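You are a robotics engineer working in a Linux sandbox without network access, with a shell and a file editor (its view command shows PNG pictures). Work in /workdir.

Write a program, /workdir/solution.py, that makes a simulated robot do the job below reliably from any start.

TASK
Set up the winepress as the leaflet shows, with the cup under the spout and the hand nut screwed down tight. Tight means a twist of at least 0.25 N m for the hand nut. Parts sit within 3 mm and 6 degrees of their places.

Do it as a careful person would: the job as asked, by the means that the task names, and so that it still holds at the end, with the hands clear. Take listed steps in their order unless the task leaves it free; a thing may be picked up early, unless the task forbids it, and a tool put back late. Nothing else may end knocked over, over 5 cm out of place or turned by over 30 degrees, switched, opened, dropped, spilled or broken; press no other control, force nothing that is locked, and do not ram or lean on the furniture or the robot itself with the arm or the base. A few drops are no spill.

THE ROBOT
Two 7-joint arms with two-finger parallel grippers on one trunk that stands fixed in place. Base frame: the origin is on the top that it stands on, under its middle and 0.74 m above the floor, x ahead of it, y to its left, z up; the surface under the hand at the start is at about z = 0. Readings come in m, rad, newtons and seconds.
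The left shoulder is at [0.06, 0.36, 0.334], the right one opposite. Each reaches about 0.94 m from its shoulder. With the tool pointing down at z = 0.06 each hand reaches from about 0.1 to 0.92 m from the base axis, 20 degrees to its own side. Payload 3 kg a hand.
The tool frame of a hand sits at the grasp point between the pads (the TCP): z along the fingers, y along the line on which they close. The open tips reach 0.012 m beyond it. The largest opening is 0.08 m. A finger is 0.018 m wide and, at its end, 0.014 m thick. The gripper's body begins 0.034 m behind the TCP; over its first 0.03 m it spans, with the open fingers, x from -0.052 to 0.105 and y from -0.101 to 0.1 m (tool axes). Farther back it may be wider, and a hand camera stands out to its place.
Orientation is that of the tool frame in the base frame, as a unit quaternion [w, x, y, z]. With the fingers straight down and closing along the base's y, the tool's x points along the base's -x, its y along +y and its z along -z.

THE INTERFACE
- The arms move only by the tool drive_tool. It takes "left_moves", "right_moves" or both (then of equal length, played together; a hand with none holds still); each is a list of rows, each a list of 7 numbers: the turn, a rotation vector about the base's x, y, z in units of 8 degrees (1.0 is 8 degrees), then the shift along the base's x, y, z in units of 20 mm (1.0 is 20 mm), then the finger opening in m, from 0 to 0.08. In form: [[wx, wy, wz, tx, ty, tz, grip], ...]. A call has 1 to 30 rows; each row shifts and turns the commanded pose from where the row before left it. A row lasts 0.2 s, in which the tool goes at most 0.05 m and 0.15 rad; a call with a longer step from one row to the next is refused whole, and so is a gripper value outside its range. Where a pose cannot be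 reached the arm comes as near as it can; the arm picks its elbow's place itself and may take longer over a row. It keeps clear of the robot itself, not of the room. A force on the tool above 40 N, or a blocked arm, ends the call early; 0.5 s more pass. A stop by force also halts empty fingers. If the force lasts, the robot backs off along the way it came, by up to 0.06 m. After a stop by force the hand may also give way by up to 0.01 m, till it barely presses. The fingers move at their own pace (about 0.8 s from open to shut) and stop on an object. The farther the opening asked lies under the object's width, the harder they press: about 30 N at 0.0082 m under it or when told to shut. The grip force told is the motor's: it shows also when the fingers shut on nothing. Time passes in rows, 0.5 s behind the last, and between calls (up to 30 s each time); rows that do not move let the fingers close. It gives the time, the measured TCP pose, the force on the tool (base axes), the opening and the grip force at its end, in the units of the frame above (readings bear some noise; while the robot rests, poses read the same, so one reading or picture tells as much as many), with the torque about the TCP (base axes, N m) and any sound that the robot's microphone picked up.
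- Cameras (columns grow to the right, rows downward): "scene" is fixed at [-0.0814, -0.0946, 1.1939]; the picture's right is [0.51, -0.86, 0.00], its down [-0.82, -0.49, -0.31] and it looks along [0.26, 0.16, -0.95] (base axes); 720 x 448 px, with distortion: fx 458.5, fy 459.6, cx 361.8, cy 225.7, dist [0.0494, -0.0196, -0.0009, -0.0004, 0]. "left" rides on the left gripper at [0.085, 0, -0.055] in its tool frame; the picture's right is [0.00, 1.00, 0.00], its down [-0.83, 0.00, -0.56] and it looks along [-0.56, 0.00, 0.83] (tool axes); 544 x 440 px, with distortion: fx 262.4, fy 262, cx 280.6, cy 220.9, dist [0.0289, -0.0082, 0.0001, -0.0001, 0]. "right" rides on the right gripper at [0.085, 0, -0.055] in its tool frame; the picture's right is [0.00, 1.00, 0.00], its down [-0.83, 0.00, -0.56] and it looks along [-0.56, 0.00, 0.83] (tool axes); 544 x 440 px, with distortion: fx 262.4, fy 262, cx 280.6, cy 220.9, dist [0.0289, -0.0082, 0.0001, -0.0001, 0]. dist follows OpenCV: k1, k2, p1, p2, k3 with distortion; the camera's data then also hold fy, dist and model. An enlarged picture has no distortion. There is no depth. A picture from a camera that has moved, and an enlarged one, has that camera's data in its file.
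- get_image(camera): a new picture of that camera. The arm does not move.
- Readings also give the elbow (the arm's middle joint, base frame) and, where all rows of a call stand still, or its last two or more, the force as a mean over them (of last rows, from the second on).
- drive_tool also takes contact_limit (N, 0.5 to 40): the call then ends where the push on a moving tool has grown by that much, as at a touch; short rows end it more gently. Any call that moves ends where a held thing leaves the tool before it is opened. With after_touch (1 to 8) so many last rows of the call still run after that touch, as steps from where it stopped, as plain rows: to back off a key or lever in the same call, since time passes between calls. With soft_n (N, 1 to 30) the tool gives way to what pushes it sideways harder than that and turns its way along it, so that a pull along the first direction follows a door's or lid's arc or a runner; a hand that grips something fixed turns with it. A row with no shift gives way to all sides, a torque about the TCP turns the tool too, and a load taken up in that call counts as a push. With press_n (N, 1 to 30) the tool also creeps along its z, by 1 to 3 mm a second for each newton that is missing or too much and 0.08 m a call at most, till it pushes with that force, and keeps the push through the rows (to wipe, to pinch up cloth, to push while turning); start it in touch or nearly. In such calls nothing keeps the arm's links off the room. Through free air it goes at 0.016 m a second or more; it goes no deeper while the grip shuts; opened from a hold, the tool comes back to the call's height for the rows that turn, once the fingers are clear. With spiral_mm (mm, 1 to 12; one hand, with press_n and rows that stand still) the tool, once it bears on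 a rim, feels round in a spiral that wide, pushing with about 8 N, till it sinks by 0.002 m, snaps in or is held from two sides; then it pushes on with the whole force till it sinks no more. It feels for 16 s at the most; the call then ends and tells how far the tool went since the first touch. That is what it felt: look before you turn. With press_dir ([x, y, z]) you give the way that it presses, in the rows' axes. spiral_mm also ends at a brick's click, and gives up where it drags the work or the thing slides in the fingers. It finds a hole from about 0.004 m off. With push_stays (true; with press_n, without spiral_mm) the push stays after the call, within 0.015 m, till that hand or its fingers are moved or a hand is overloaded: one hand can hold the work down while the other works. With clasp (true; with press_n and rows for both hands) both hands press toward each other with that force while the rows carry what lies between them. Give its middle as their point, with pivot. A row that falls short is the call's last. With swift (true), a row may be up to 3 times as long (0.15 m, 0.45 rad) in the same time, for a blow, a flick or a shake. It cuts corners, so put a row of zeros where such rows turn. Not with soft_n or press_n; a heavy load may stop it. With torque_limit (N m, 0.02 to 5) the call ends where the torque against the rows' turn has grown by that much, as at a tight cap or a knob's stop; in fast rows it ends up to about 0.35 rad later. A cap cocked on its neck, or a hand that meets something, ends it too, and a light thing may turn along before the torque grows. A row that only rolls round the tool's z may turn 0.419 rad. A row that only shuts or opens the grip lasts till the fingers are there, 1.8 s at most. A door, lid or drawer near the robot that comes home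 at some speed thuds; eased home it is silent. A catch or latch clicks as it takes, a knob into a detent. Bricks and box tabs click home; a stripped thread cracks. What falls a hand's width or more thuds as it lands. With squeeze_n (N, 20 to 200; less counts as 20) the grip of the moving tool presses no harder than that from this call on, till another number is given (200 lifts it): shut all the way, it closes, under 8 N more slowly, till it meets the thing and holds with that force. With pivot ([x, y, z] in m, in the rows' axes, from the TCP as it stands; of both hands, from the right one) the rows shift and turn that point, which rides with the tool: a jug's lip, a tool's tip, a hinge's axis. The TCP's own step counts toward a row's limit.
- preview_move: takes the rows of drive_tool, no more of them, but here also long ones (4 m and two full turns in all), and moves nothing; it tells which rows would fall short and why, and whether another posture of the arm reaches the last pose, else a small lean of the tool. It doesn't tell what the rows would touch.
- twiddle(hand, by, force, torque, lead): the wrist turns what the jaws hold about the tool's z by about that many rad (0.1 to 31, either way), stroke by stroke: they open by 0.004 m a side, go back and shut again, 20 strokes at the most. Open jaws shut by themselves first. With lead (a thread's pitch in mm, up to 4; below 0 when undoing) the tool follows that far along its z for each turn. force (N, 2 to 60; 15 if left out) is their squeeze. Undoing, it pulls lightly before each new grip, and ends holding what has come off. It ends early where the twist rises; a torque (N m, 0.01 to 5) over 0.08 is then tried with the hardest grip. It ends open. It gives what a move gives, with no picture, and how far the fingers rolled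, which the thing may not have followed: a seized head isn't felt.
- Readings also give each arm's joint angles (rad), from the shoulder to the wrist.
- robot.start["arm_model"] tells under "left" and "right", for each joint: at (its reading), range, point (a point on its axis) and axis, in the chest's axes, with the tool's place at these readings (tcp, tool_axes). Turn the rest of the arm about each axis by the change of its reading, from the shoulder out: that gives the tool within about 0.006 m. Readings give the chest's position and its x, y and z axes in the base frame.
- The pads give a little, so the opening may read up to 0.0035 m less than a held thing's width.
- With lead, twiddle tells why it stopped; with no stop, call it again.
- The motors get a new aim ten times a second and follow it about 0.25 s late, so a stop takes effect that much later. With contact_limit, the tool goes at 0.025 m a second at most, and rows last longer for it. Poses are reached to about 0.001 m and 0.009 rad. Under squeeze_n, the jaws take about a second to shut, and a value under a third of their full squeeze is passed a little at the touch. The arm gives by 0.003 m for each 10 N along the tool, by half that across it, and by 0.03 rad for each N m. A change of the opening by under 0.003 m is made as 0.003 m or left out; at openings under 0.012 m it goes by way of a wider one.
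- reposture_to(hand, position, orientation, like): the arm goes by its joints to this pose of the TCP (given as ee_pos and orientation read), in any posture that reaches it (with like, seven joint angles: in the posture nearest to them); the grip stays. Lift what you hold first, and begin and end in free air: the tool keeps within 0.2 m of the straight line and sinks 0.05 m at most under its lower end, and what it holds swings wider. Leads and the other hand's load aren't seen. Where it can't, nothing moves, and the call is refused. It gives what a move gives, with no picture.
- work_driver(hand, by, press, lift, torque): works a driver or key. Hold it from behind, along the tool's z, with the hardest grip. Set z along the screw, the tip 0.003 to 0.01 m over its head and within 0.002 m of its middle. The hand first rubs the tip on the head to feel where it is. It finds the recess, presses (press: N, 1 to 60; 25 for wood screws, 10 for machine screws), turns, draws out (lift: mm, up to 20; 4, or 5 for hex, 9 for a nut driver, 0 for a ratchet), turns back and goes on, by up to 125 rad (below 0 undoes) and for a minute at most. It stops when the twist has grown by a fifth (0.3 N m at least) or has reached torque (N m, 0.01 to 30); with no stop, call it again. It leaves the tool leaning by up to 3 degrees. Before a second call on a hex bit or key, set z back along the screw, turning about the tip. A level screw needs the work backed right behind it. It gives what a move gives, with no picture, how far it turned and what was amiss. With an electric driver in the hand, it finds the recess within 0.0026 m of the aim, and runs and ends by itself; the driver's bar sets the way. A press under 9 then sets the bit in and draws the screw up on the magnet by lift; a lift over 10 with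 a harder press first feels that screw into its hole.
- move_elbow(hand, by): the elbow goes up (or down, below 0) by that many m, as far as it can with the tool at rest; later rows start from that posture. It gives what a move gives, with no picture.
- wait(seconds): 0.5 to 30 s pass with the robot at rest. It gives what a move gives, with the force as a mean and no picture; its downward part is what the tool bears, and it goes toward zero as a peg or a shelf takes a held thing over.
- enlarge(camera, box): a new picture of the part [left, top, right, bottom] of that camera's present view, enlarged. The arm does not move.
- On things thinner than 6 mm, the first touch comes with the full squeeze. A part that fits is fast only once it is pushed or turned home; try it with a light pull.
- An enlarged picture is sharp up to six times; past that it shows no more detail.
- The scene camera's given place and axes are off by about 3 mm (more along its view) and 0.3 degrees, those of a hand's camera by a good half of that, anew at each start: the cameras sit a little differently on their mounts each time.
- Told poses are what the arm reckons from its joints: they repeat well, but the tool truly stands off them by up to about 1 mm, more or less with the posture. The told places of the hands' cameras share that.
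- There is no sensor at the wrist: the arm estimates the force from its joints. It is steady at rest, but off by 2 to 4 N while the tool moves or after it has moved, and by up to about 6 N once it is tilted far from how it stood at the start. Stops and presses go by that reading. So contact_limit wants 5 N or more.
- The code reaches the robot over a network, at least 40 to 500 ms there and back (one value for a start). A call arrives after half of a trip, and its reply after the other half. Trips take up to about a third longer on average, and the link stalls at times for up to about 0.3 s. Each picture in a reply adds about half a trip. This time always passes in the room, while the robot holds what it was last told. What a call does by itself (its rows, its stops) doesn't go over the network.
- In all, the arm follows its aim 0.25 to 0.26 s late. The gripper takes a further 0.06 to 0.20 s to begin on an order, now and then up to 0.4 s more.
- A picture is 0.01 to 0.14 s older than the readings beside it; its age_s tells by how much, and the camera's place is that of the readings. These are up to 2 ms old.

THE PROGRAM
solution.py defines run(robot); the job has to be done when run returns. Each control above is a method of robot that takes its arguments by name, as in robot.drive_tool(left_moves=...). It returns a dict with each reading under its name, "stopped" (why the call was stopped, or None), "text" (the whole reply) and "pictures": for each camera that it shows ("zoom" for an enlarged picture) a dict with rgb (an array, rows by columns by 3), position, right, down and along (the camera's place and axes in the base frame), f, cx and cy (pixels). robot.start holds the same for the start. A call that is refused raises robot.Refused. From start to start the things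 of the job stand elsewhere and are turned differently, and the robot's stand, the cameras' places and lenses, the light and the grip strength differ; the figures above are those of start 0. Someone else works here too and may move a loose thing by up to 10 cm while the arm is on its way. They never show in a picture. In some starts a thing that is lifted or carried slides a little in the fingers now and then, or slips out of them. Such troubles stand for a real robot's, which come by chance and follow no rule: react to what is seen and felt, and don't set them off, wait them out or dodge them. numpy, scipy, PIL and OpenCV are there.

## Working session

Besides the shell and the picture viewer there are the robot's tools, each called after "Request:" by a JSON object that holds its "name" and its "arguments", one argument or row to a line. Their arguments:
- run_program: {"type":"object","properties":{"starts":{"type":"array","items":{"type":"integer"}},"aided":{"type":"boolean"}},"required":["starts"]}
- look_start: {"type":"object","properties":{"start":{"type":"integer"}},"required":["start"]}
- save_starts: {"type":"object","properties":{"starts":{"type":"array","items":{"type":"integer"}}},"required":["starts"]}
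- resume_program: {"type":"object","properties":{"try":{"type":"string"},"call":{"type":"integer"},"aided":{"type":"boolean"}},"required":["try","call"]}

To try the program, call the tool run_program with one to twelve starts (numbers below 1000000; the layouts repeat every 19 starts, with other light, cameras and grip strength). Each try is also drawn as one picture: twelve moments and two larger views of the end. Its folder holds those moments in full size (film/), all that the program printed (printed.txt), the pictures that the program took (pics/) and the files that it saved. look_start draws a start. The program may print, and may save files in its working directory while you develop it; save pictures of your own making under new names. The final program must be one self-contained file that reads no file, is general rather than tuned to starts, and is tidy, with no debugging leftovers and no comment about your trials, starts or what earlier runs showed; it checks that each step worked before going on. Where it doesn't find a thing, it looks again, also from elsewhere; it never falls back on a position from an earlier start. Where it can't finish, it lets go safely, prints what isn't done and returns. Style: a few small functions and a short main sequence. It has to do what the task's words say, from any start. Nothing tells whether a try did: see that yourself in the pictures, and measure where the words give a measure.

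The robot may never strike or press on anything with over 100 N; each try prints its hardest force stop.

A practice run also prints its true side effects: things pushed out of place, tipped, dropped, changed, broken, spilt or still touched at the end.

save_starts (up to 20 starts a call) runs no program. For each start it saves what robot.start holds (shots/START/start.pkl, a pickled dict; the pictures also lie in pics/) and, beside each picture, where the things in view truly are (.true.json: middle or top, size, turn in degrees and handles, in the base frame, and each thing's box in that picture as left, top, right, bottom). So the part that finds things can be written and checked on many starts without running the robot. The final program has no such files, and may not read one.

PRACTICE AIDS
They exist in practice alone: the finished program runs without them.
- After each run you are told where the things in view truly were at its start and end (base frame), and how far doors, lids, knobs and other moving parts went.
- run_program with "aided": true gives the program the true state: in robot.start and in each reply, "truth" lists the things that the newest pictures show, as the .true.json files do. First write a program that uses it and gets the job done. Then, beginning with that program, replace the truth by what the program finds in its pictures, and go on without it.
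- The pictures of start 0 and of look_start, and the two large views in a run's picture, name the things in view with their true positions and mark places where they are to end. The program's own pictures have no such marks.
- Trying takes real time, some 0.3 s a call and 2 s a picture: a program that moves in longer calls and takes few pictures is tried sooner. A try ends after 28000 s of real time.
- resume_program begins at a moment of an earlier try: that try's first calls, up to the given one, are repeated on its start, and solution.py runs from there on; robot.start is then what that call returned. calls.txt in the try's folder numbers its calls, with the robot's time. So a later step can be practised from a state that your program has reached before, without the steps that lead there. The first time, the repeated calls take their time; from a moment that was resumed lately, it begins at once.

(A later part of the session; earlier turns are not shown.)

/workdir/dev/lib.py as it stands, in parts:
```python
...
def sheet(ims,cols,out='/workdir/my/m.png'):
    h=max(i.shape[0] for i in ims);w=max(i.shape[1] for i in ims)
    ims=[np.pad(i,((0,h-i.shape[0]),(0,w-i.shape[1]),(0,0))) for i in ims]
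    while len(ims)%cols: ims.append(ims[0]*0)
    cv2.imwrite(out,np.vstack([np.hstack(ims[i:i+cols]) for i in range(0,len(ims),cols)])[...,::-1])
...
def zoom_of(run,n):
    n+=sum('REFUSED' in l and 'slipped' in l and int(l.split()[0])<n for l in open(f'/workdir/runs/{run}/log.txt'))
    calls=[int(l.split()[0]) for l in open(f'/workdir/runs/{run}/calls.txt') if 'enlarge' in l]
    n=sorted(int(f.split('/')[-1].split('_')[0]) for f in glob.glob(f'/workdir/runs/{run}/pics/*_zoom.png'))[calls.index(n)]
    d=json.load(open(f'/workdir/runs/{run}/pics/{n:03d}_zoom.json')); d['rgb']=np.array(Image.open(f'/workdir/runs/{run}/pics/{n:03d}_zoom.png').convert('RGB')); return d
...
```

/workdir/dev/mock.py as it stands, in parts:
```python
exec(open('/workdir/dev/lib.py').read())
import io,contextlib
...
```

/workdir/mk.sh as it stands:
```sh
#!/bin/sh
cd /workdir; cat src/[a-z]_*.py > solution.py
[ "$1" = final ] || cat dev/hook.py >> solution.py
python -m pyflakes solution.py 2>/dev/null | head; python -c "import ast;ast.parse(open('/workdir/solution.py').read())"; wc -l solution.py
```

```bash
cd /workdir; ./mk.sh; grep -c "DROP" solution.py; for s in 38 47; do echo == $s; grep -v "reposture\|sightings" runs/019_start$s/log.txt | awk '/DROP/{w=1} w' | grep "DROP\|fit scan\|fit pick\|! pick\|> pick\|> shift\|> set_down" | head -24 | sed -e 's/  */ /g' | cut -c1-170; done
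```

```text
1567 solution.py
0
== 38
 66 101.8 DROP cup under the spout [482. -79.6 103.1 0.6 -1.4 -73.8]
 76 118.1 fit scan CUP 0.92 [ 592.4 -160.3 -0. -0. -0. -11.7] moved [-0.4 -0.8 -0. ] 
 76 118.1 fit scan CUP 0.42 [ 598. -182.5 28.7 3.7 90. 110.8] moved [-0.6 0.4 -0. ] 
 76 118.1 fit scan CUP 0.41 [ 598.1 -182.4 28.7 5.6 90. 113.3] moved [-0.1 -0. -0. ] 
 76 118.1 fit scan CUP 0.42 [ 598.4 -182.5 27.3 81.4 86.9 -171.1] moved [ 0.2 -0.1 -1.2] 
 76 118.1 > pick left 1.92
 84 134.8 fit pick CUP 0.88 [ 594.6 -164.7 -0.1 0. -0. -126.6] moved [ 0.3 -0.8 -0.1] 
 158 240.9 > set_down left
 165 253.5 > pick right 1.79
 171 264.0 fit pick CUP 0.60 [ 591. -100.4 -0. -0. -0. -62.4] moved [-0.8 -0.4 -0. ] 
 171 264.0 fit pick CUP 0.98 [ 590. -101.1 -5.7 0. -0. -63.4] moved [-1. -0.7 -5.7] 
 171 264.0 fit pick CUP 0.99 [ 590.6 -101.1 -5.7 0.4 -0.7 -63.6] moved [-0.6 -0.5 -5.7] 
 237 360.6 > set_down right
== 47
 71 130.4 DROP cup under the spout [ 362.7 -131.5 80. -1.1 -1. -65.9]
 80 145.2 fit scan CUP 0.69 [ 362.9 -194. -0. -0. 0. -4.5] moved [-0. -0.3 -0. ] truth-est [-2.9 -2. 12.6] yaw 124.0 tilt 151
 80 145.2 fit scan CUP 0.65 [ 363.5 -195. -6.8 -0. 0. -4.4] moved [ 0.5 -1. -6.8] truth-est [-3.5 -1. 19.4] yaw 124.0 tilt 151
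 80 145.2 fit scan CUP 0.80 [ 363.8 -195.4 -1. -2.3 -1.4 -7.9] moved [ 0.5 -0.6 -1.1] truth-est [-3.4 -1.4 13.7] yaw 124.0 tilt 151
 81 145.2 fit scan CUP 0.57 [ 354.9 -196.3 -0. -0. -0. -0.9] moved [ 0.4 -0. -0. ] truth-est [ 5.1 0.3 12.6] yaw 124.0 tilt 151
 81 145.2 fit scan CUP 0.56 [ 354.6 -196.7 -2.8 -0. -0. -2. ] moved [-0.3 -0.4 -2.8] truth-est [ 5.4 0.7 15.4] yaw 124.0 tilt 151
 81 145.2 fit scan CUP 0.54 [ 360.1 -196.3 -3.8 1.6 -9.5 -0.6] moved [ 2. -0.6 -4. ] truth-est [ 3.1 0.8 16.6] yaw 124.0 tilt 151
 81 145.2 fit scan CUP 0.36 [ 362.4 -219.9 28.7 -1.3 90. 99.9] moved [-0.6 -1.5 0. ] truth-est [1.4 4.9 3.3] yaw 124.0 tilt 151
 81 145.2 fit scan CUP 0.38 [ 356.9 -221.4 24.8 0.3 90. 97.8] moved [-4.2 -1.2 -3.9] truth-est [5.6 6.2 7.2] yaw 124.0 tilt 151
 81 145.2 fit scan CUP 0.54 [ 362.4 -214.5 21.4 4.3 73.9 105.6] moved [ 0.2 4.7 -1.9] truth-est [1.2 0.2 5.2] yaw 124.0 tilt 151
 86 158.0 fit scan CUP 0.42 [ 368. -195.5 -0. 0. -0. -2. ] moved [-1.1 0.8 -0. ] truth-est [-8. -0.5 12.6] yaw 124.0 tilt 151
 86 158.0 fit scan CUP 0.46 [ 364.4 -199.6 0.6 -0. 0. 0.5] moved [-3.5 -4.1 0.6] truth-est [-4.4 3.6 12. ] yaw 124.0 tilt 151
 86 158.0 fit scan CUP 0.65 [ 356.2 -202.4 7.7 -13.9 12.8 -8.6] moved [-7. -2.9 6.7] truth-est [-1. 2.4 5.9] yaw 124.0 tilt 151
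 86 158.0 fit scan CUP 0.53 [ 381.5 -245. 28.7 -0.1 90. 110.3] moved [-0.6 0.5 0. ] truth-est [-14.7 30.8 3.3] yaw 124.0 tilt 151
 86 158.0 fit scan CUP 0.50 [ 390.2 -249.6 26. 1.4 90. 120. ] moved [ 6.2 -5.8 -2.7] truth-est [-21. 36.5 6. ] yaw 124.0 tilt 151
 86 158.0 fit scan CUP 0.68 [ 384.6 -257.8 12.4 2.1 82.4 115.7] moved [ 2.1 -13.4 -13.8] truth-est [-16.9 44.2 17.1] yaw 124.0 tilt 151
 87 158.0 fit scan CUP 0.38 [ 332.8 -239. 28.7 -2.2 90. 57.4] moved [-0. 0.7 0. ] truth-est [17.4 26.2 3.3] yaw 124.0 tilt 151
 87 158.0 fit scan CUP 0.43 [ 328.9 -229.2 40.3 177. 90. -129.2] moved [-2.3 8.7 11.6] truth-est [19.6 17.5 -8.3] yaw 124.0 tilt 151
 87 158.0 fit scan CUP 0.54 [ 324.6 -240.6 34.4 176.3 83.3 -134.2] moved [-5.6 -3.7 3.5] truth-est [22.9 29.9 -0.2] yaw 124.0 tilt 151
 92 167.1 fit scan CUP 0.56 [ 362.4 -193.7 0. 0. 0. -2. ] moved [-0.8 0.4 0. ] truth-est [-2.4 -2.3 12.6] yaw 124.0 tilt 151
 92 167.1 fit scan CUP 0.59 [ 362.1 -194.8 4.9 0. 0. -0.5] moved [-0.3 -1.1 4.9] truth-est [-2.1 -1.2 7.7] yaw 124.0 tilt 151
 92 167.1 fit scan CUP 0.78 [ 365.3 -187.2 -1.5 9.5 -4.9 -0.2] moved [ 1.3 3.2 -1.8] truth-est [-3.7 -5.6 14.4] yaw 124.0 tilt 151
 92 167.1 fit scan CUP 0.48 [ 380.6 -176.2 28.7 175.4 90. 36.9] moved [ 1.5 0.5 -0. ] truth-est [-6. -7. 3.3] yaw 124.0 tilt 151
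 92 167.1 fit scan CUP 0.47 [ 380.6 -176.2 28.6 176.9 90. 38.4] moved [ 0. 0. -0.1] truth-est [-6. -7. 3.4] yaw 124.0 tilt 151
```

```bash
cd /workdir; echo == 55; grep -v "reposture\|sightings" runs/019_start55/log.txt | awk '/DROP hand nut/{w=1} w' | grep "DROP\|fit scan\|fit pick\|! pick\|> pick\|> shift\|> set_down\|check_seat\|place\|STOP\| load" | sed -e 's/ q \[[^]]*\]//' -e 's/  */ /g' | cut -c1-170 | tail -50; echo == 42; grep "check_seat CUP\|DROP" runs/019_start42/log.txt | sed -e 's/  */ /g' | cut -c1-170
```

```text
== 55
 673 1168.0 fit scan NUT 0.55 [252.7 347.4 -0. -0. 0. 48.9] moved [-0.3 0.1 -0. ] 
 673 1168.0 fit scan NUT 0.80 [255.1 353.7 -9.3 0. 0. 48.3] moved [ 2.4 6.3 -9.2] 
 673 1168.0 fit scan NUT 0.80 [255.1 353.7 -9.3 0. -0. 48.3] moved [ 2.4 6.3 -9.3] 
 673 1168.0 fit scan NUT 0.32 [254.7 358. 25.3 90. 0. -13.6] moved [ 0.2 0.2 -0. ] 
 673 1168.0 fit scan NUT 0.32 [255.5 360. 22.5 90. 0. -14.1] moved [ 0.7 2.1 -2.8] 
 673 1168.0 fit scan NUT 0.38 [258.2 361.8 11.1 76.2 -6.4 -18. ] moved [ 2.5 4.5 -11.4] 
 680 1180.3 fit scan NUT 0.78 [261.1 352. -0. 0. 0. 48.1] moved [ 0. 0.6 -0. ] 
 680 1180.3 fit scan NUT 0.81 [257.8 356.1 -5.3 -0. 0. 48. ] moved [-3.3 4.1 -5.2] 
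 680 1180.3 fit scan NUT 0.81 [257.9 355.9 -5.3 -0.3 0.2 48.1] moved [-3.2 4. -5.2] 
 680 1180.3 fit scan NUT 0.42 [255.3 355.9 25.3 90. -0. 50.5] moved [-0.2 1.1 -0. ] 
 680 1180.3 fit scan NUT 0.44 [253.7 357.9 22.9 90. -0. 49.9] moved [-1.6 1.9 -2.4] 
 680 1180.3 fit scan NUT 0.54 [255. 359.3 22.4 89.2 -7.8 41.6] moved [-1.5 2.1 -2.8] 
 680 1180.3 > pick right 0.94
 681 1185.9 > pick right 0.55
 681 1185.9 > pick right 0.31
 685 1193.5 fit pick NUT 0.55 [255.4 356.1 -0.1 -0. -0. -72. ] moved [-0.2 -1.3 -0.1] 
 685 1193.5 fit pick NUT 0.85 [255.3 356.1 -7.3 -0. -0. -71.9] moved [-0.1 0. -7.2] 
 685 1193.5 fit pick NUT 0.83 [255.3 355.7 -7.5 -0.4 -1.1 -72. ] moved [-0.1 -0.2 -7.4] 
 690 1204.0 load [ -7.6 -0.2 25.5 -179.9 22. -179.9] truth-est [ 0.1 -0.4 8. ] yaw 108.0 tilt 180
 690 1204.0 > place hand nut right 1.02
 694 1212.6 load [ -7.5 -0.2 25.5 -179.9 21.9 -179.9] truth-est [-0.2 -0.6 7.9] yaw -150.0 tilt 180
 696 1215.4 load [ -7.4 -0.2 25.4 -180. 21.8 -179.9] truth-est [-0.5 -0.1 7.4] yaw -150.0 tilt 180
 699 1217.3 load [ -7.4 -0.2 25.5 -180. 21.8 -179.9] truth-est [-0.3 0.3 7. ] yaw -150.0 tilt 180
 705 1224.5 fit check_seat NUT 0.35 [396.1 49.9 238.4 0.1 0.1 29.8] moved [ 0.6 -0.1 0.1] truth-est [ -1.1 0.1 -12.4] yaw -150.0 tilt 180
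 705 1224.5 fit check_seat NUT 0.36 [395.9 49.7 234.9 0.5 0.6 29. ] moved [ 0.5 1.2 -3.5] truth-est [-1.1 0.3 -8.9] yaw -150.0 tilt 180
 705 1224.5 fit check_seat NUT 0.33 [395.9 49.8 243.8 -0.3 -0.3 29.5] moved [ 0.3 -0.2 2.4] truth-est [ -0.9 0.2 -17.8] yaw -150.0 tilt 180
 705 1224.5 fit check_seat NUT 0.33 [395.9 49.8 244.3 -0.1 -0.5 30.1] moved [ 0.3 -0.2 -0.1] truth-est [ -0.8 0.2 -18.3] yaw -150.0 tilt 180
 705 1224.5 ! place the hand nut does not show on its seat
 714 1237.3 fit scan NUT 0.26 [ 423.9 -166.8 0. 0. -0. 27.7] moved [-0.2 -0.2 -0. ] truth-est [-28.9 216.8 226. ] yaw -150.0 tilt 180
 714 1237.3 fit scan NUT 0.24 [ 424.1 -166.7 0.1 0. -0. 28.3] moved [0.2 0.1 0.1] truth-est [-29.1 216.7 225.9] yaw -150.0 tilt 180
 714 1237.3 fit scan NUT 0.30 [ 424.6 -165.6 0.8 -0.1 -5.5 32.9] moved [-0.3 0.6 0.8] truth-est [-28.6 216.2 225.2] yaw -150.0 tilt 180
 751 1297.0 fit scan NUT 0.30 [ 160.6 -117.4 -0. 0. 0. -10.3] moved [ 1.3 -1.2 -0. ] truth-est [234.4 167.4 226. ] yaw -150.0 tilt 180
 751 1297.0 fit scan NUT 0.34 [ 167.6 -115.1 3.9 0. 0. -25.4] moved [7. 2.3 3.9] truth-est [227.4 165.1 222.1] yaw -150.0 tilt 180
 751 1297.0 fit scan NUT 0.37 [ 158.9 -119. -2.9 -0.3 6.8 -21.6] moved [-0.4 -2.1 -3. ] truth-est [234.8 169.5 229. ] yaw -150.0 tilt 180
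 751 1297.0 fit scan NUT 0.31 [ 151.2 -114.7 25.3 90. -0. 98.6] moved [ 0. -0. -0.] truth-est [231.9 162.9 212.7] yaw -150.0 tilt 180
 751 1297.0 fit scan NUT 0.31 [ 150.2 -115.6 24.4 90. -0. 99. ] moved [-1. -0.8 -1. ] truth-est [233. 163.7 213.6] yaw -150.0 tilt 180
 751 1297.0 fit scan NUT 0.30 [ 150.4 -115.4 24. 89. -0.2 98.3] moved [-0.8 -0.8 -1.1] truth-est [232.8 163.7 213.7] yaw -150.0 tilt 180
 752 1297.0 fit scan NUT 0.30 [ 163.1 -136.7 0. -0. -0. -18.9] moved [-1. -1.4 0. ] truth-est [231.9 186.7 226. ] yaw -150.0 tilt 180
 752 1297.0 fit scan NUT 0.26 [ 164.6 -136.6 0.4 -0. -0. -18.6] moved [1.5 0. 0.4] truth-est [230.4 186.6 225.6] yaw -150.0 tilt 180
 752 1297.0 fit scan NUT 0.37 [ 165.8 -135.7 1.3 -6.8 0.1 -22.1] moved [3.3 2.3 1.2] truth-est [228.6 184.4 224.8] yaw -150.0 tilt 180
 770 1331.6 fit scan NUT 0.33 [408.7 363.1 0. 0. -0. 37.8] moved [ 0.1 -0.1 0. ] truth-est [ -13.7 -313.1 226. ] yaw -150.0 tilt 180
 770 1331.6 fit scan NUT 0.26 [409.7 365.5 -0.1 0. -0. 42. ] moved [ 1. 2.4 -0.1] truth-est [ -14.7 -315.5 226.1] yaw -150.0 tilt 180
 770 1331.6 fit scan NUT 0.33 [410.8 372.1 -3.6 2.6 -5.9 36.4] moved [ 1.4 7.9 -3.7] truth-est [ -15.1 -321. 229.7] yaw -150.0 tilt 180
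 771 1331.6 fit scan NUT 0.28 [371.4 358.2 0. -0. -0. 34.7] moved [0.1 1.9 0. ] truth-est [ 23.6 -308.2 226. ] yaw -150.0 tilt 180
 771 1331.6 fit scan NUT 0.28 [371.4 358.1 0.1 -0. -0. 34.7] moved [ 0. -0.1 0.1] truth-est [ 23.6 -308.1 225.9] yaw -150.0 tilt 180
 771 1331.6 fit scan NUT 0.24 [372.3 364.1 -3.3 -5.8 -4.6 31.7] moved [-0.6 6.4 -3.4] truth-est [ 24.2 -314.6 229.4] yaw -150.0 tilt 180
 790 1367.5 fit check_seat NUT 0.27 [390.9 50.6 237.8 -0. -0.1 -89.7] moved [-1.2 0.5 -0.2] truth-est [ 4.1 -0.6 -11.8] yaw -150.0 tilt 180
 790 1367.5 fit check_seat NUT 0.36 [390. 52.1 236.4 -0.7 1. -93.5] moved [ 0.1 0.4 -1.6] truth-est [ 4.8 -1.9 -10.4] yaw -150.0 tilt 180
 790 1367.5 fit check_seat NUT 0.37 [388. 51.1 240.3 -2.3 -3.7 -90.1] moved [-0.1 -1.1 -0.7] truth-est [ 6.5 -1.9 -14.2] yaw -150.0 tilt 180
 790 1367.5 fit check_seat NUT 0.35 [387.5 52.3 243.3 1.5 -0.4 -89.5] moved [ 0.1 -0.6 -0.7] truth-est [ 7.8 -2.4 -17.2] yaw -150.0 tilt 180
== 42
 68 141.1 DROP cup under the spout [ 523.7 -79.2 61.8 1.9 -7.3 -104.1]
 104 212.3 fit check_seat CUP 1.00 [392.2 3.7 12.9 -0.1 0.1 -70.4] moved [ 0.4 -0.1 0.8] truth-est [ 2.8 -0.6 -0.3] yaw -161.0 tilt 0
 115 238.2 DROP half boards [454. 459. 149.3 -4.9 -5.4 114.7]
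 163 324.0 DROP half boards [143.5 221.9 146.4 1.8 1.1 -78.7]
 237 472.1 DROP lower blocks [238.8 84.4 92.3 -0.2 0.3 151.3]
 482 1006.6 DROP lower blocks [387.8 -42.4 159.8 0.5 0.4 -72.4]
 645 1358.4 DROP upper blocks [ 427. -64. 178.5 -7.7 -9. -179.5]
```

```bash
cd /workdir; export OMP_NUM_THREADS=1; grep -n "fit scan HALF" runs/019_start40/log.txt | tail -22 | sed -e 's/  */ /g' | cut -c1-150; echo; awk '$1>=645' runs/019_start42/log.txt | grep -v "fit scan.* 0\.[0-5]" | head -50 | sed -e 's/  */ /g' | cut -c1-170
```

```text
396: 304 502.5 fit scan HALF_BOARD 0.51 [467.5 418.1 2.8 -14.8 -3.2 127.9] moved [-1.3 2.8 -6.5] truth-est [ 4.7 -4. 16.6] yaw 128.0 tilt 21
397: 305 502.5 fit scan HALF_BOARD 0.48 [467.2 413. 0. -0. -0. 127.6] moved [-0.4 0.3 0. ] truth-est [ 3.1 -0.9 10. ] yaw 128.0 tilt 21
398: 305 502.5 fit scan HALF_BOARD 0.46 [466.6 413.7 0.9 -0. -0. 127.6] moved [-0.6 0.7 0.9] truth-est [ 3.7 -1.6 9.1] yaw 128.0 tilt 21
399: 305 502.5 fit scan HALF_BOARD 0.51 [467.7 418. 3.1 -15.3 -3. 127.9] moved [-1.4 3. -6.6] truth-est [ 4.5 -3.9 16.6] yaw 128.0 tilt 21
410: 318 527.8 fit scan HALF_BOARD 0.31 [471.9 413.6 0. -0. -0. 125.7] moved [-0.3 -1.2 0. ] truth-est [-0.9 -2.4 10. ] yaw 128.0 tilt 21
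411: 318 527.8 fit scan HALF_BOARD 0.33 [471.2 416.8 -0.2 -0. -0. 125. ] moved [-1. 3.6 -0.2] truth-est [ 0.1 -6. 10.2] yaw 128.0 tilt 21
412: 318 527.8 fit scan HALF_BOARD 0.40 [471.8 418.8 2.8 -4.2 -2.2 125.9] moved [-0.6 4.2 0.3] truth-est [-0.3 -6.6 9.7] yaw 128.0 tilt 21
417: 324 538.5 fit scan HALF_BOARD 0.24 [470. 416.6 0. -0. -0. 128.9] moved [ 0. -0.8 0. ] truth-est [-0.2 -3.9 10. ] yaw 128.0 tilt 21
418: 324 538.5 fit scan HALF_BOARD 0.28 [470.2 422.1 -2.4 -0. -0. 128.9] moved [ 0.2 5.5 -2.4] truth-est [-0.4 -9.4 12.4] yaw 128.0 tilt 21
419: 324 538.5 fit scan HALF_BOARD 0.27 [470.2 421.4 -1.2 -0.7 0.3 131. ] moved [ 0.8 3.7 -1.7] truth-est [-1. -7.7 11.7] yaw 128.0 tilt 21
420: 325 538.5 fit scan HALF_BOARD 0.27 [470.5 417. -0. -0. 0. 128. ] moved [ 0.1 0.3 -0. ] truth-est [-0.4 -4.7 10. ] yaw 128.0 tilt 21
421: 325 538.5 fit scan HALF_BOARD 0.28 [469.8 423. -2.8 -0. 0. 130. ] moved [-0. 5.2 -2.8] truth-est [-0.3 -9.9 12.8] yaw 128.0 tilt 21
422: 325 538.5 fit scan HALF_BOARD 0.35 [475.4 423. 3.2 -8.9 -0.4 124.5] moved [ 2.1 6.6 -2.3] truth-est [ -2.5 -11.3 12.3] yaw 128.0 tilt 21
431: 337 561.3 fit scan HALF_BOARD 0.38 [474.6 412.2 0. -0. -0. 125.2] moved [-1. 0.1 0. ] truth-est [-3.4 -1.3 10. ] yaw 128.0 tilt 21
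432: 337 561.3 fit scan HALF_BOARD 0.42 [472.4 410.9 10.4 -0. -0. 128.6] moved [-0.9 -2.8 10.4] truth-est [-2.4 1.6 -0.4] yaw 128.0 tilt 21
433: 337 561.3 fit scan HALF_BOARD 0.94 [475.6 413.4 19.8 -20.6 -4.4 127.9] moved [-0.4 -2. 6.7] truth-est [-3. 0.8 3.3] yaw 128.0 tilt 21
436: 341 569.6 fit scan HALF_BOARD 0.27 [469.5 394.6 -0. -0. 0. 130. ] moved [ 0.6 -0.4 -0. ] truth-est [-0. 18.6 10. ] yaw 128.0 tilt 21
437: 341 569.6 fit scan HALF_BOARD 0.27 [469.3 394.5 -0.3 -0. 0. 130. ] moved [-0.1 -0. -0.3] truth-est [ 0.1 18.6 10.3] yaw 128.0 tilt 21
438: 341 569.6 fit scan HALF_BOARD 0.94 [472.7 408.9 18.8 -20.1 -4.2 128.3] moved [ 0.3 13.1 6.1] truth-est [-0.4 5.5 3.9] yaw 128.0 tilt 21
439: 342 569.6 fit scan HALF_BOARD 0.22 [-116.9 399.6 0. -0. 0. -8.6] moved [ 0.8 -1. -0. ] truth-est [554.7 -42.7 10. ] yaw 128.0 tilt 21
440: 342 569.6 fit scan HALF_BOARD 0.22 [-119.3 399.8 0.4 -0. 0. -10.4] moved [-1.4 0.1 0.4] truth-est [556.1 -42.8 9.6] yaw 128.0 tilt 21
441: 342 569.6 fit scan HALF_BOARD 0.26 [-123.6 396.3 6. -8.9 3.5 -11.5] moved [-4.1 -1.9 0.5] truth-est [558.7 -40.8 9.5] yaw 128.0 tilt 21

 645 1358.4 . l reposture_to [ 397.3 -67.9 208.4 -172.2 -11.1 -2.3] w19.4 F [-1.1 0.5 -0.5] q [ 0.63 0.17 0.33 2.21 -0.41 0.81 -1.92] 
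 645 1358.4 DROP upper blocks [ 427. -64. 178.5 -7.7 -9. -179.5]
 646 1359.8 . l drive_tool [0. 0. 0.] g23 [ 397.1 -67.9 208.2 -172.1 -11.1 -2.2] w23.4 F [-3. 0.4 0.1] q [ 0.63 0.17 0.33 2.21 -0.41 0.81 -1.92] 
 647 1361.0 SLIP drive_tool [ 397.1 -67.9 208.1 -172.1 -11.1 -2.2] the block slipped out of the left hand
 647 1361.0 > recover
 648 1362.0 . l drive_tool [0. 0. 0.] g0 [ 397.2 -67.9 208.1 -172.1 -11.1 -2.2] w0.0 F [-3. 0.3 0. ] q [ 0.63 0.17 0.33 2.21 -0.41 0.81 -1.92] 
 649 1364.8 . l reposture_to [518.1 236.3 572.4 170.1 -13. 84.4] w0.0 F [-0.7 -2.2 -0.1] q [ 0.18 -0.31 0.15 1.83 -0.21 1.5 -1.35] 
 650 1366.7 . l reposture_to [194.6 400.6 795.9 167.6 12. 150.1] w0.0 F [-1.1 0.3 0.2] q [-0.31 -0.81 0. 1.46 0.01 2.19 -0.81] 
 651 1369.3 . r reposture_to [ 426.2 -43.7 406.9 -179.9 -34.1 -139.9] w0.0 F [ 0.9 -1.3 -0.3] q [ 0.72 0.17 -0.01 1.62 0.01 1.94 0.01] 
 652 1370.6 > scan right
 654 1370.6 fit scan BLOCK 0.83 [420.8 -74.1 9. 90. -0. 26. ] moved [ 0. -0.1 -1. ] truth-est [ 1.5 -0.2 1. ] yaw 26.0 tilt 90
 654 1370.6 > fetch upper blocks
 654 1370.6 > shift_part
 654 1370.6 > pick left 1.89
 655 1387.2 . r reposture_to [ 194.1 -402.3 797.1 -167.7 11.7 -150.2] w0.0 F [ 0.9 -1.4 -1.1] q [-0.32 -0.8 0. 1.45 0.01 2.2 -0.81] 
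 656 1389.4 . l reposture_to [561.1 223.7 531.6 159.1 -23.4 115.5] w0.0 F [-0.7 0.8 -2.4] q [ 0.39 -0.11 0.08 1.74 -0.53 1.59 -0.73] 
 657 1392.3 . l reposture_to [ 340.3 -128. 67. 179.8 -45. 26.1] w0.0 F [-1.8 0.3 0.5] q [ 1.14 0.59 0.1 2.01 -1.07 1.01 -0.64] 
 658 1393.9 . l drive_tool [0. 0. 0.] g50 [ 340.3 -127.7 66.6 180. -45. 26. ] w50.2 F [-1.8 0.2 0.5] q [ 1.14 0.59 0.1 2.01 -1.07 1.01 -0.64] 
 660 1395.3 fit pick BLOCK 0.96 [ 430.7 -96.8 10. 90. 0. -154. ] moved [ 0.3 0.6 -0. ] truth-est [ 3. -0.9 0. ] yaw 26.0 tilt 90
 661 1398.8 . l drive_tool [ 15.8 7.5 -19. ] g50 [ 352.4 -120.3 48. 180. -44.9 26. ] w50.2 F [-0.6 -0.5 -0.8] q [ 1.13 0.64 0.08 2. -1.1 0.97 -0.62] 
 662 1401.7 . l drive_tool [ 29.9 14.3 -31.2] g50 [ 382.3 -106. 17.5 180. -44.9 26. ] w50.2 F [-2.5 0.1 0.7] q [ 1.1 0.7 0.04 1.98 -1.16 0.91 -0.6 ] 
 663 1403.0 . l drive_tool [0. 0. 0.] g0 [ 382.3 -105.9 17.4 180. -44.9 26. ] w25.2 F [-2.6 -0.1 1.1] q [ 1.1 0.7 0.04 1.98 -1.16 0.91 -0.6 ] 
 664 1406.5 . l drive_tool [-0. -0.1 59.4] g0 [ 382.7 -106.4 76.5 180. -44.9 26. ] w25.2 F [-1.8 -1.4 -2.1] q [ 1.08 0.56 0.07 2.04 -1.11 0.95 -0.68] 
 665 1406.5 fit look_at_load BLOCK 0.96 [ 28.4 38.3 -12.9 -0. -0.2 -135.2] moved [-0.3 -0.2 0.1] 
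 665 1406.5 fit look_at_load BLOCK 0.96 [ 28.4 38.3 -13. 0. -0.2 -135.2] moved [ 0.5 -0.2 2. ] 
 665 1406.5 fit look_at_load BLOCK 0.96 [ 28.4 38.3 -12.9 -0.1 -0.2 -135.2] moved [-0.3 0.6 -1.9] 
 665 1406.5 load [ 28.4 12.9 38.3 -89.8 44.8 -179.7] truth-est [ 2.7 -0.4 0.1] yaw 26.0 tilt 90
 665 1406.5 > set_down left
 666 1410.7 . l reposture_to [ 408.4 -99.7 200.5 -157.6 -7.5 35.2] w25.2 F [-0.6 1.3 -1.2] q [ 0.9 0.46 0.07 1.73 -0.15 1.35 -1.47] 
 667 1413.0 . l reposture_to [ 446.7 -196.8 157.6 -179.7 45.2 30. ] w25.2 F [-1.7 -1.8 0.8] q [ 0.78 0.74 -0. 1.48 0.79 1.29 -2.22] 
 669 1414.3 fit look_at_load BLOCK 0.99 [ 28.3 38.5 -13. -0. -0.2 -135.3] moved [-0.2 0.2 -0. ] 
 669 1414.3 fit look_at_load BLOCK 0.98 [ 28.3 38.5 -13. 0. -0.2 -135.3] moved [-0.2 0.2 1.9] 
 669 1414.3 fit look_at_load BLOCK 0.99 [ 28.2 38.5 -13. -0.1 -0.2 -135.3] moved [-0.2 0.3 -2. ] 
 669 1414.3 load [ 28.3 13. 38.5 -89.8 44.7 -179.7] truth-est [ 2.8 -0.2 -0.2] yaw -113.0 tilt 90
 670 1417.5 . l drive_tool [ 1.7 0. -41.2] g0 [ 446.1 -196.2 116.4 179.9 45.5 30. ] w25.2 F [ 0.7 -1.5 1.4] q [ 0.77 0.81 0.01 1.48 0.8 1.24 -2.26] 
 671 1419.4 . l drive_tool [ 0.5 -0.2 -21.2] g0 [ 447.2 -196.3 97.6 -179.1 45.3 30.6] w25.2 F [ 0.2 -1. 6.3] q [ 0.77 0.85 0.02 1.45 0.8 1.23 -2.26] 
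 672 1421.0 . l drive_tool [0. 0. 0.] g37 [ 447.2 -196.3 97.3 -179.4 45.3 30.5] w37.2 F [ 1.4 -2.6 1.2] q [ 0.77 0.85 0.02 1.46 0.8 1.22 -2.26] 
 673 1425.0 . l drive_tool [43.2 24.6 49.3] g37 [ 489.9 -172.3 144.9 -179.4 45.3 30.5] w37.2 F [ 0.6 -2.7 -0.3] q [ 0.7 0.82 0.01 1.38 0.75 1.34 -2.24] 
 673 1425.0 > fetch upper blocks
 673 1425.0 > shift_part
 673 1425.0 > pick left 1.95
 674 1432.2 . l reposture_to [ 491.5 -140.7 169.2 -174.2 21.4 82.7] w37.2 F [-0.4 -1.5 2.1] q [ 0.71 0.48 0.1 1.88 0.5 0.68 -1.29] 
 675 1434.5 . l reposture_to [ 416.2 -158.8 148.8 179.8 35.1 119.8] w37.2 F [-0.7 -2.6 0.1] q [ 0.78 0.45 0.24 2.28 0.31 -0.19 -0.41] 
 676 1435.7 . l drive_tool [0. 0. 0.] g44 [ 416.3 -158.8 148.6 179.8 35.1 119.6] w44.2 F [-0.8 -2.5 0.1] q [ 0.78 0.45 0.25 2.28 0.31 -0.19 -0.41] 
 678 1437.0 fit pick BLOCK 0.92 [ 446.9 -211.4 49.8 -86.6 -89.9 26.8] moved [ 0.4 -0.1 -0.2] truth-est [3.6 0.1 0.2] yaw -150.0 tilt 90
 679 1439.8 . l drive_tool [ 9.4 -12.4 -21.3] g44 [ 423. -170.8 127.7 180. 35. 120.3] w44.2 F [-1.4 -3.6 4.3] q [ 0.81 0.53 0.22 2.21 0.31 -0.21 -0.41] 
 680 1442.7 . l drive_tool [ 13.4 -22.5 -36.9] g44 [ 436.7 -193.3 90. -179.4 34.9 120.6] w44.2 F [-0.8 -2.2 2.4] q [ 0.83 0.67 0.2 2.08 0.29 -0.21 -0.4 ] 
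 681 1444.1 . l drive_tool [0. 0. 0.] g0 [ 436.7 -193.3 90.5 -179.5 34.7 120.5] w20.0 F [-0.6 -2.4 2.6] q [ 0.83 0.67 0.2 2.08 0.29 -0.21 -0.4 ] 
 682 1447.7 . l drive_tool [-0.2 0. 60.3] g0 [ 436.5 -193. 150.5 -179.9 35.1 120.3] w20.0 F [-2.8 -1.5 0.6] q [ 0.88 0.52 0.14 2.13 0.31 -0.12 -0.38] 
 683 1447.7 fit look_at_load BLOCK 0.85 [ 5.8 45.6 0.5 -90. 0.3 -125.4] moved [0.1 0. 0.5] 
```

```bash
cd /workdir; export OMP_NUM_THREADS=1; python - <<'E'
exec(open('dev/lib.py').read())
ims=[]
for run,n in (('019_start38',76),('019_start38',84),('019_start38',171),('019_start47',80),('019_start55',680),('019_start55',685),('019_start42',104),('018_start19',58)):
    d=zoom_of(run,n); im=cv2.resize(d['rgb'],None,fx=0.7,fy=0.7,interpolation=cv2.INTER_AREA); cv2.putText(im,f'{run[9:]} {n}',(5,18),0,0.55,(0,0,0),2); ims.append(im)
sheet(ims,4)
E
```

```text
(no output)
```

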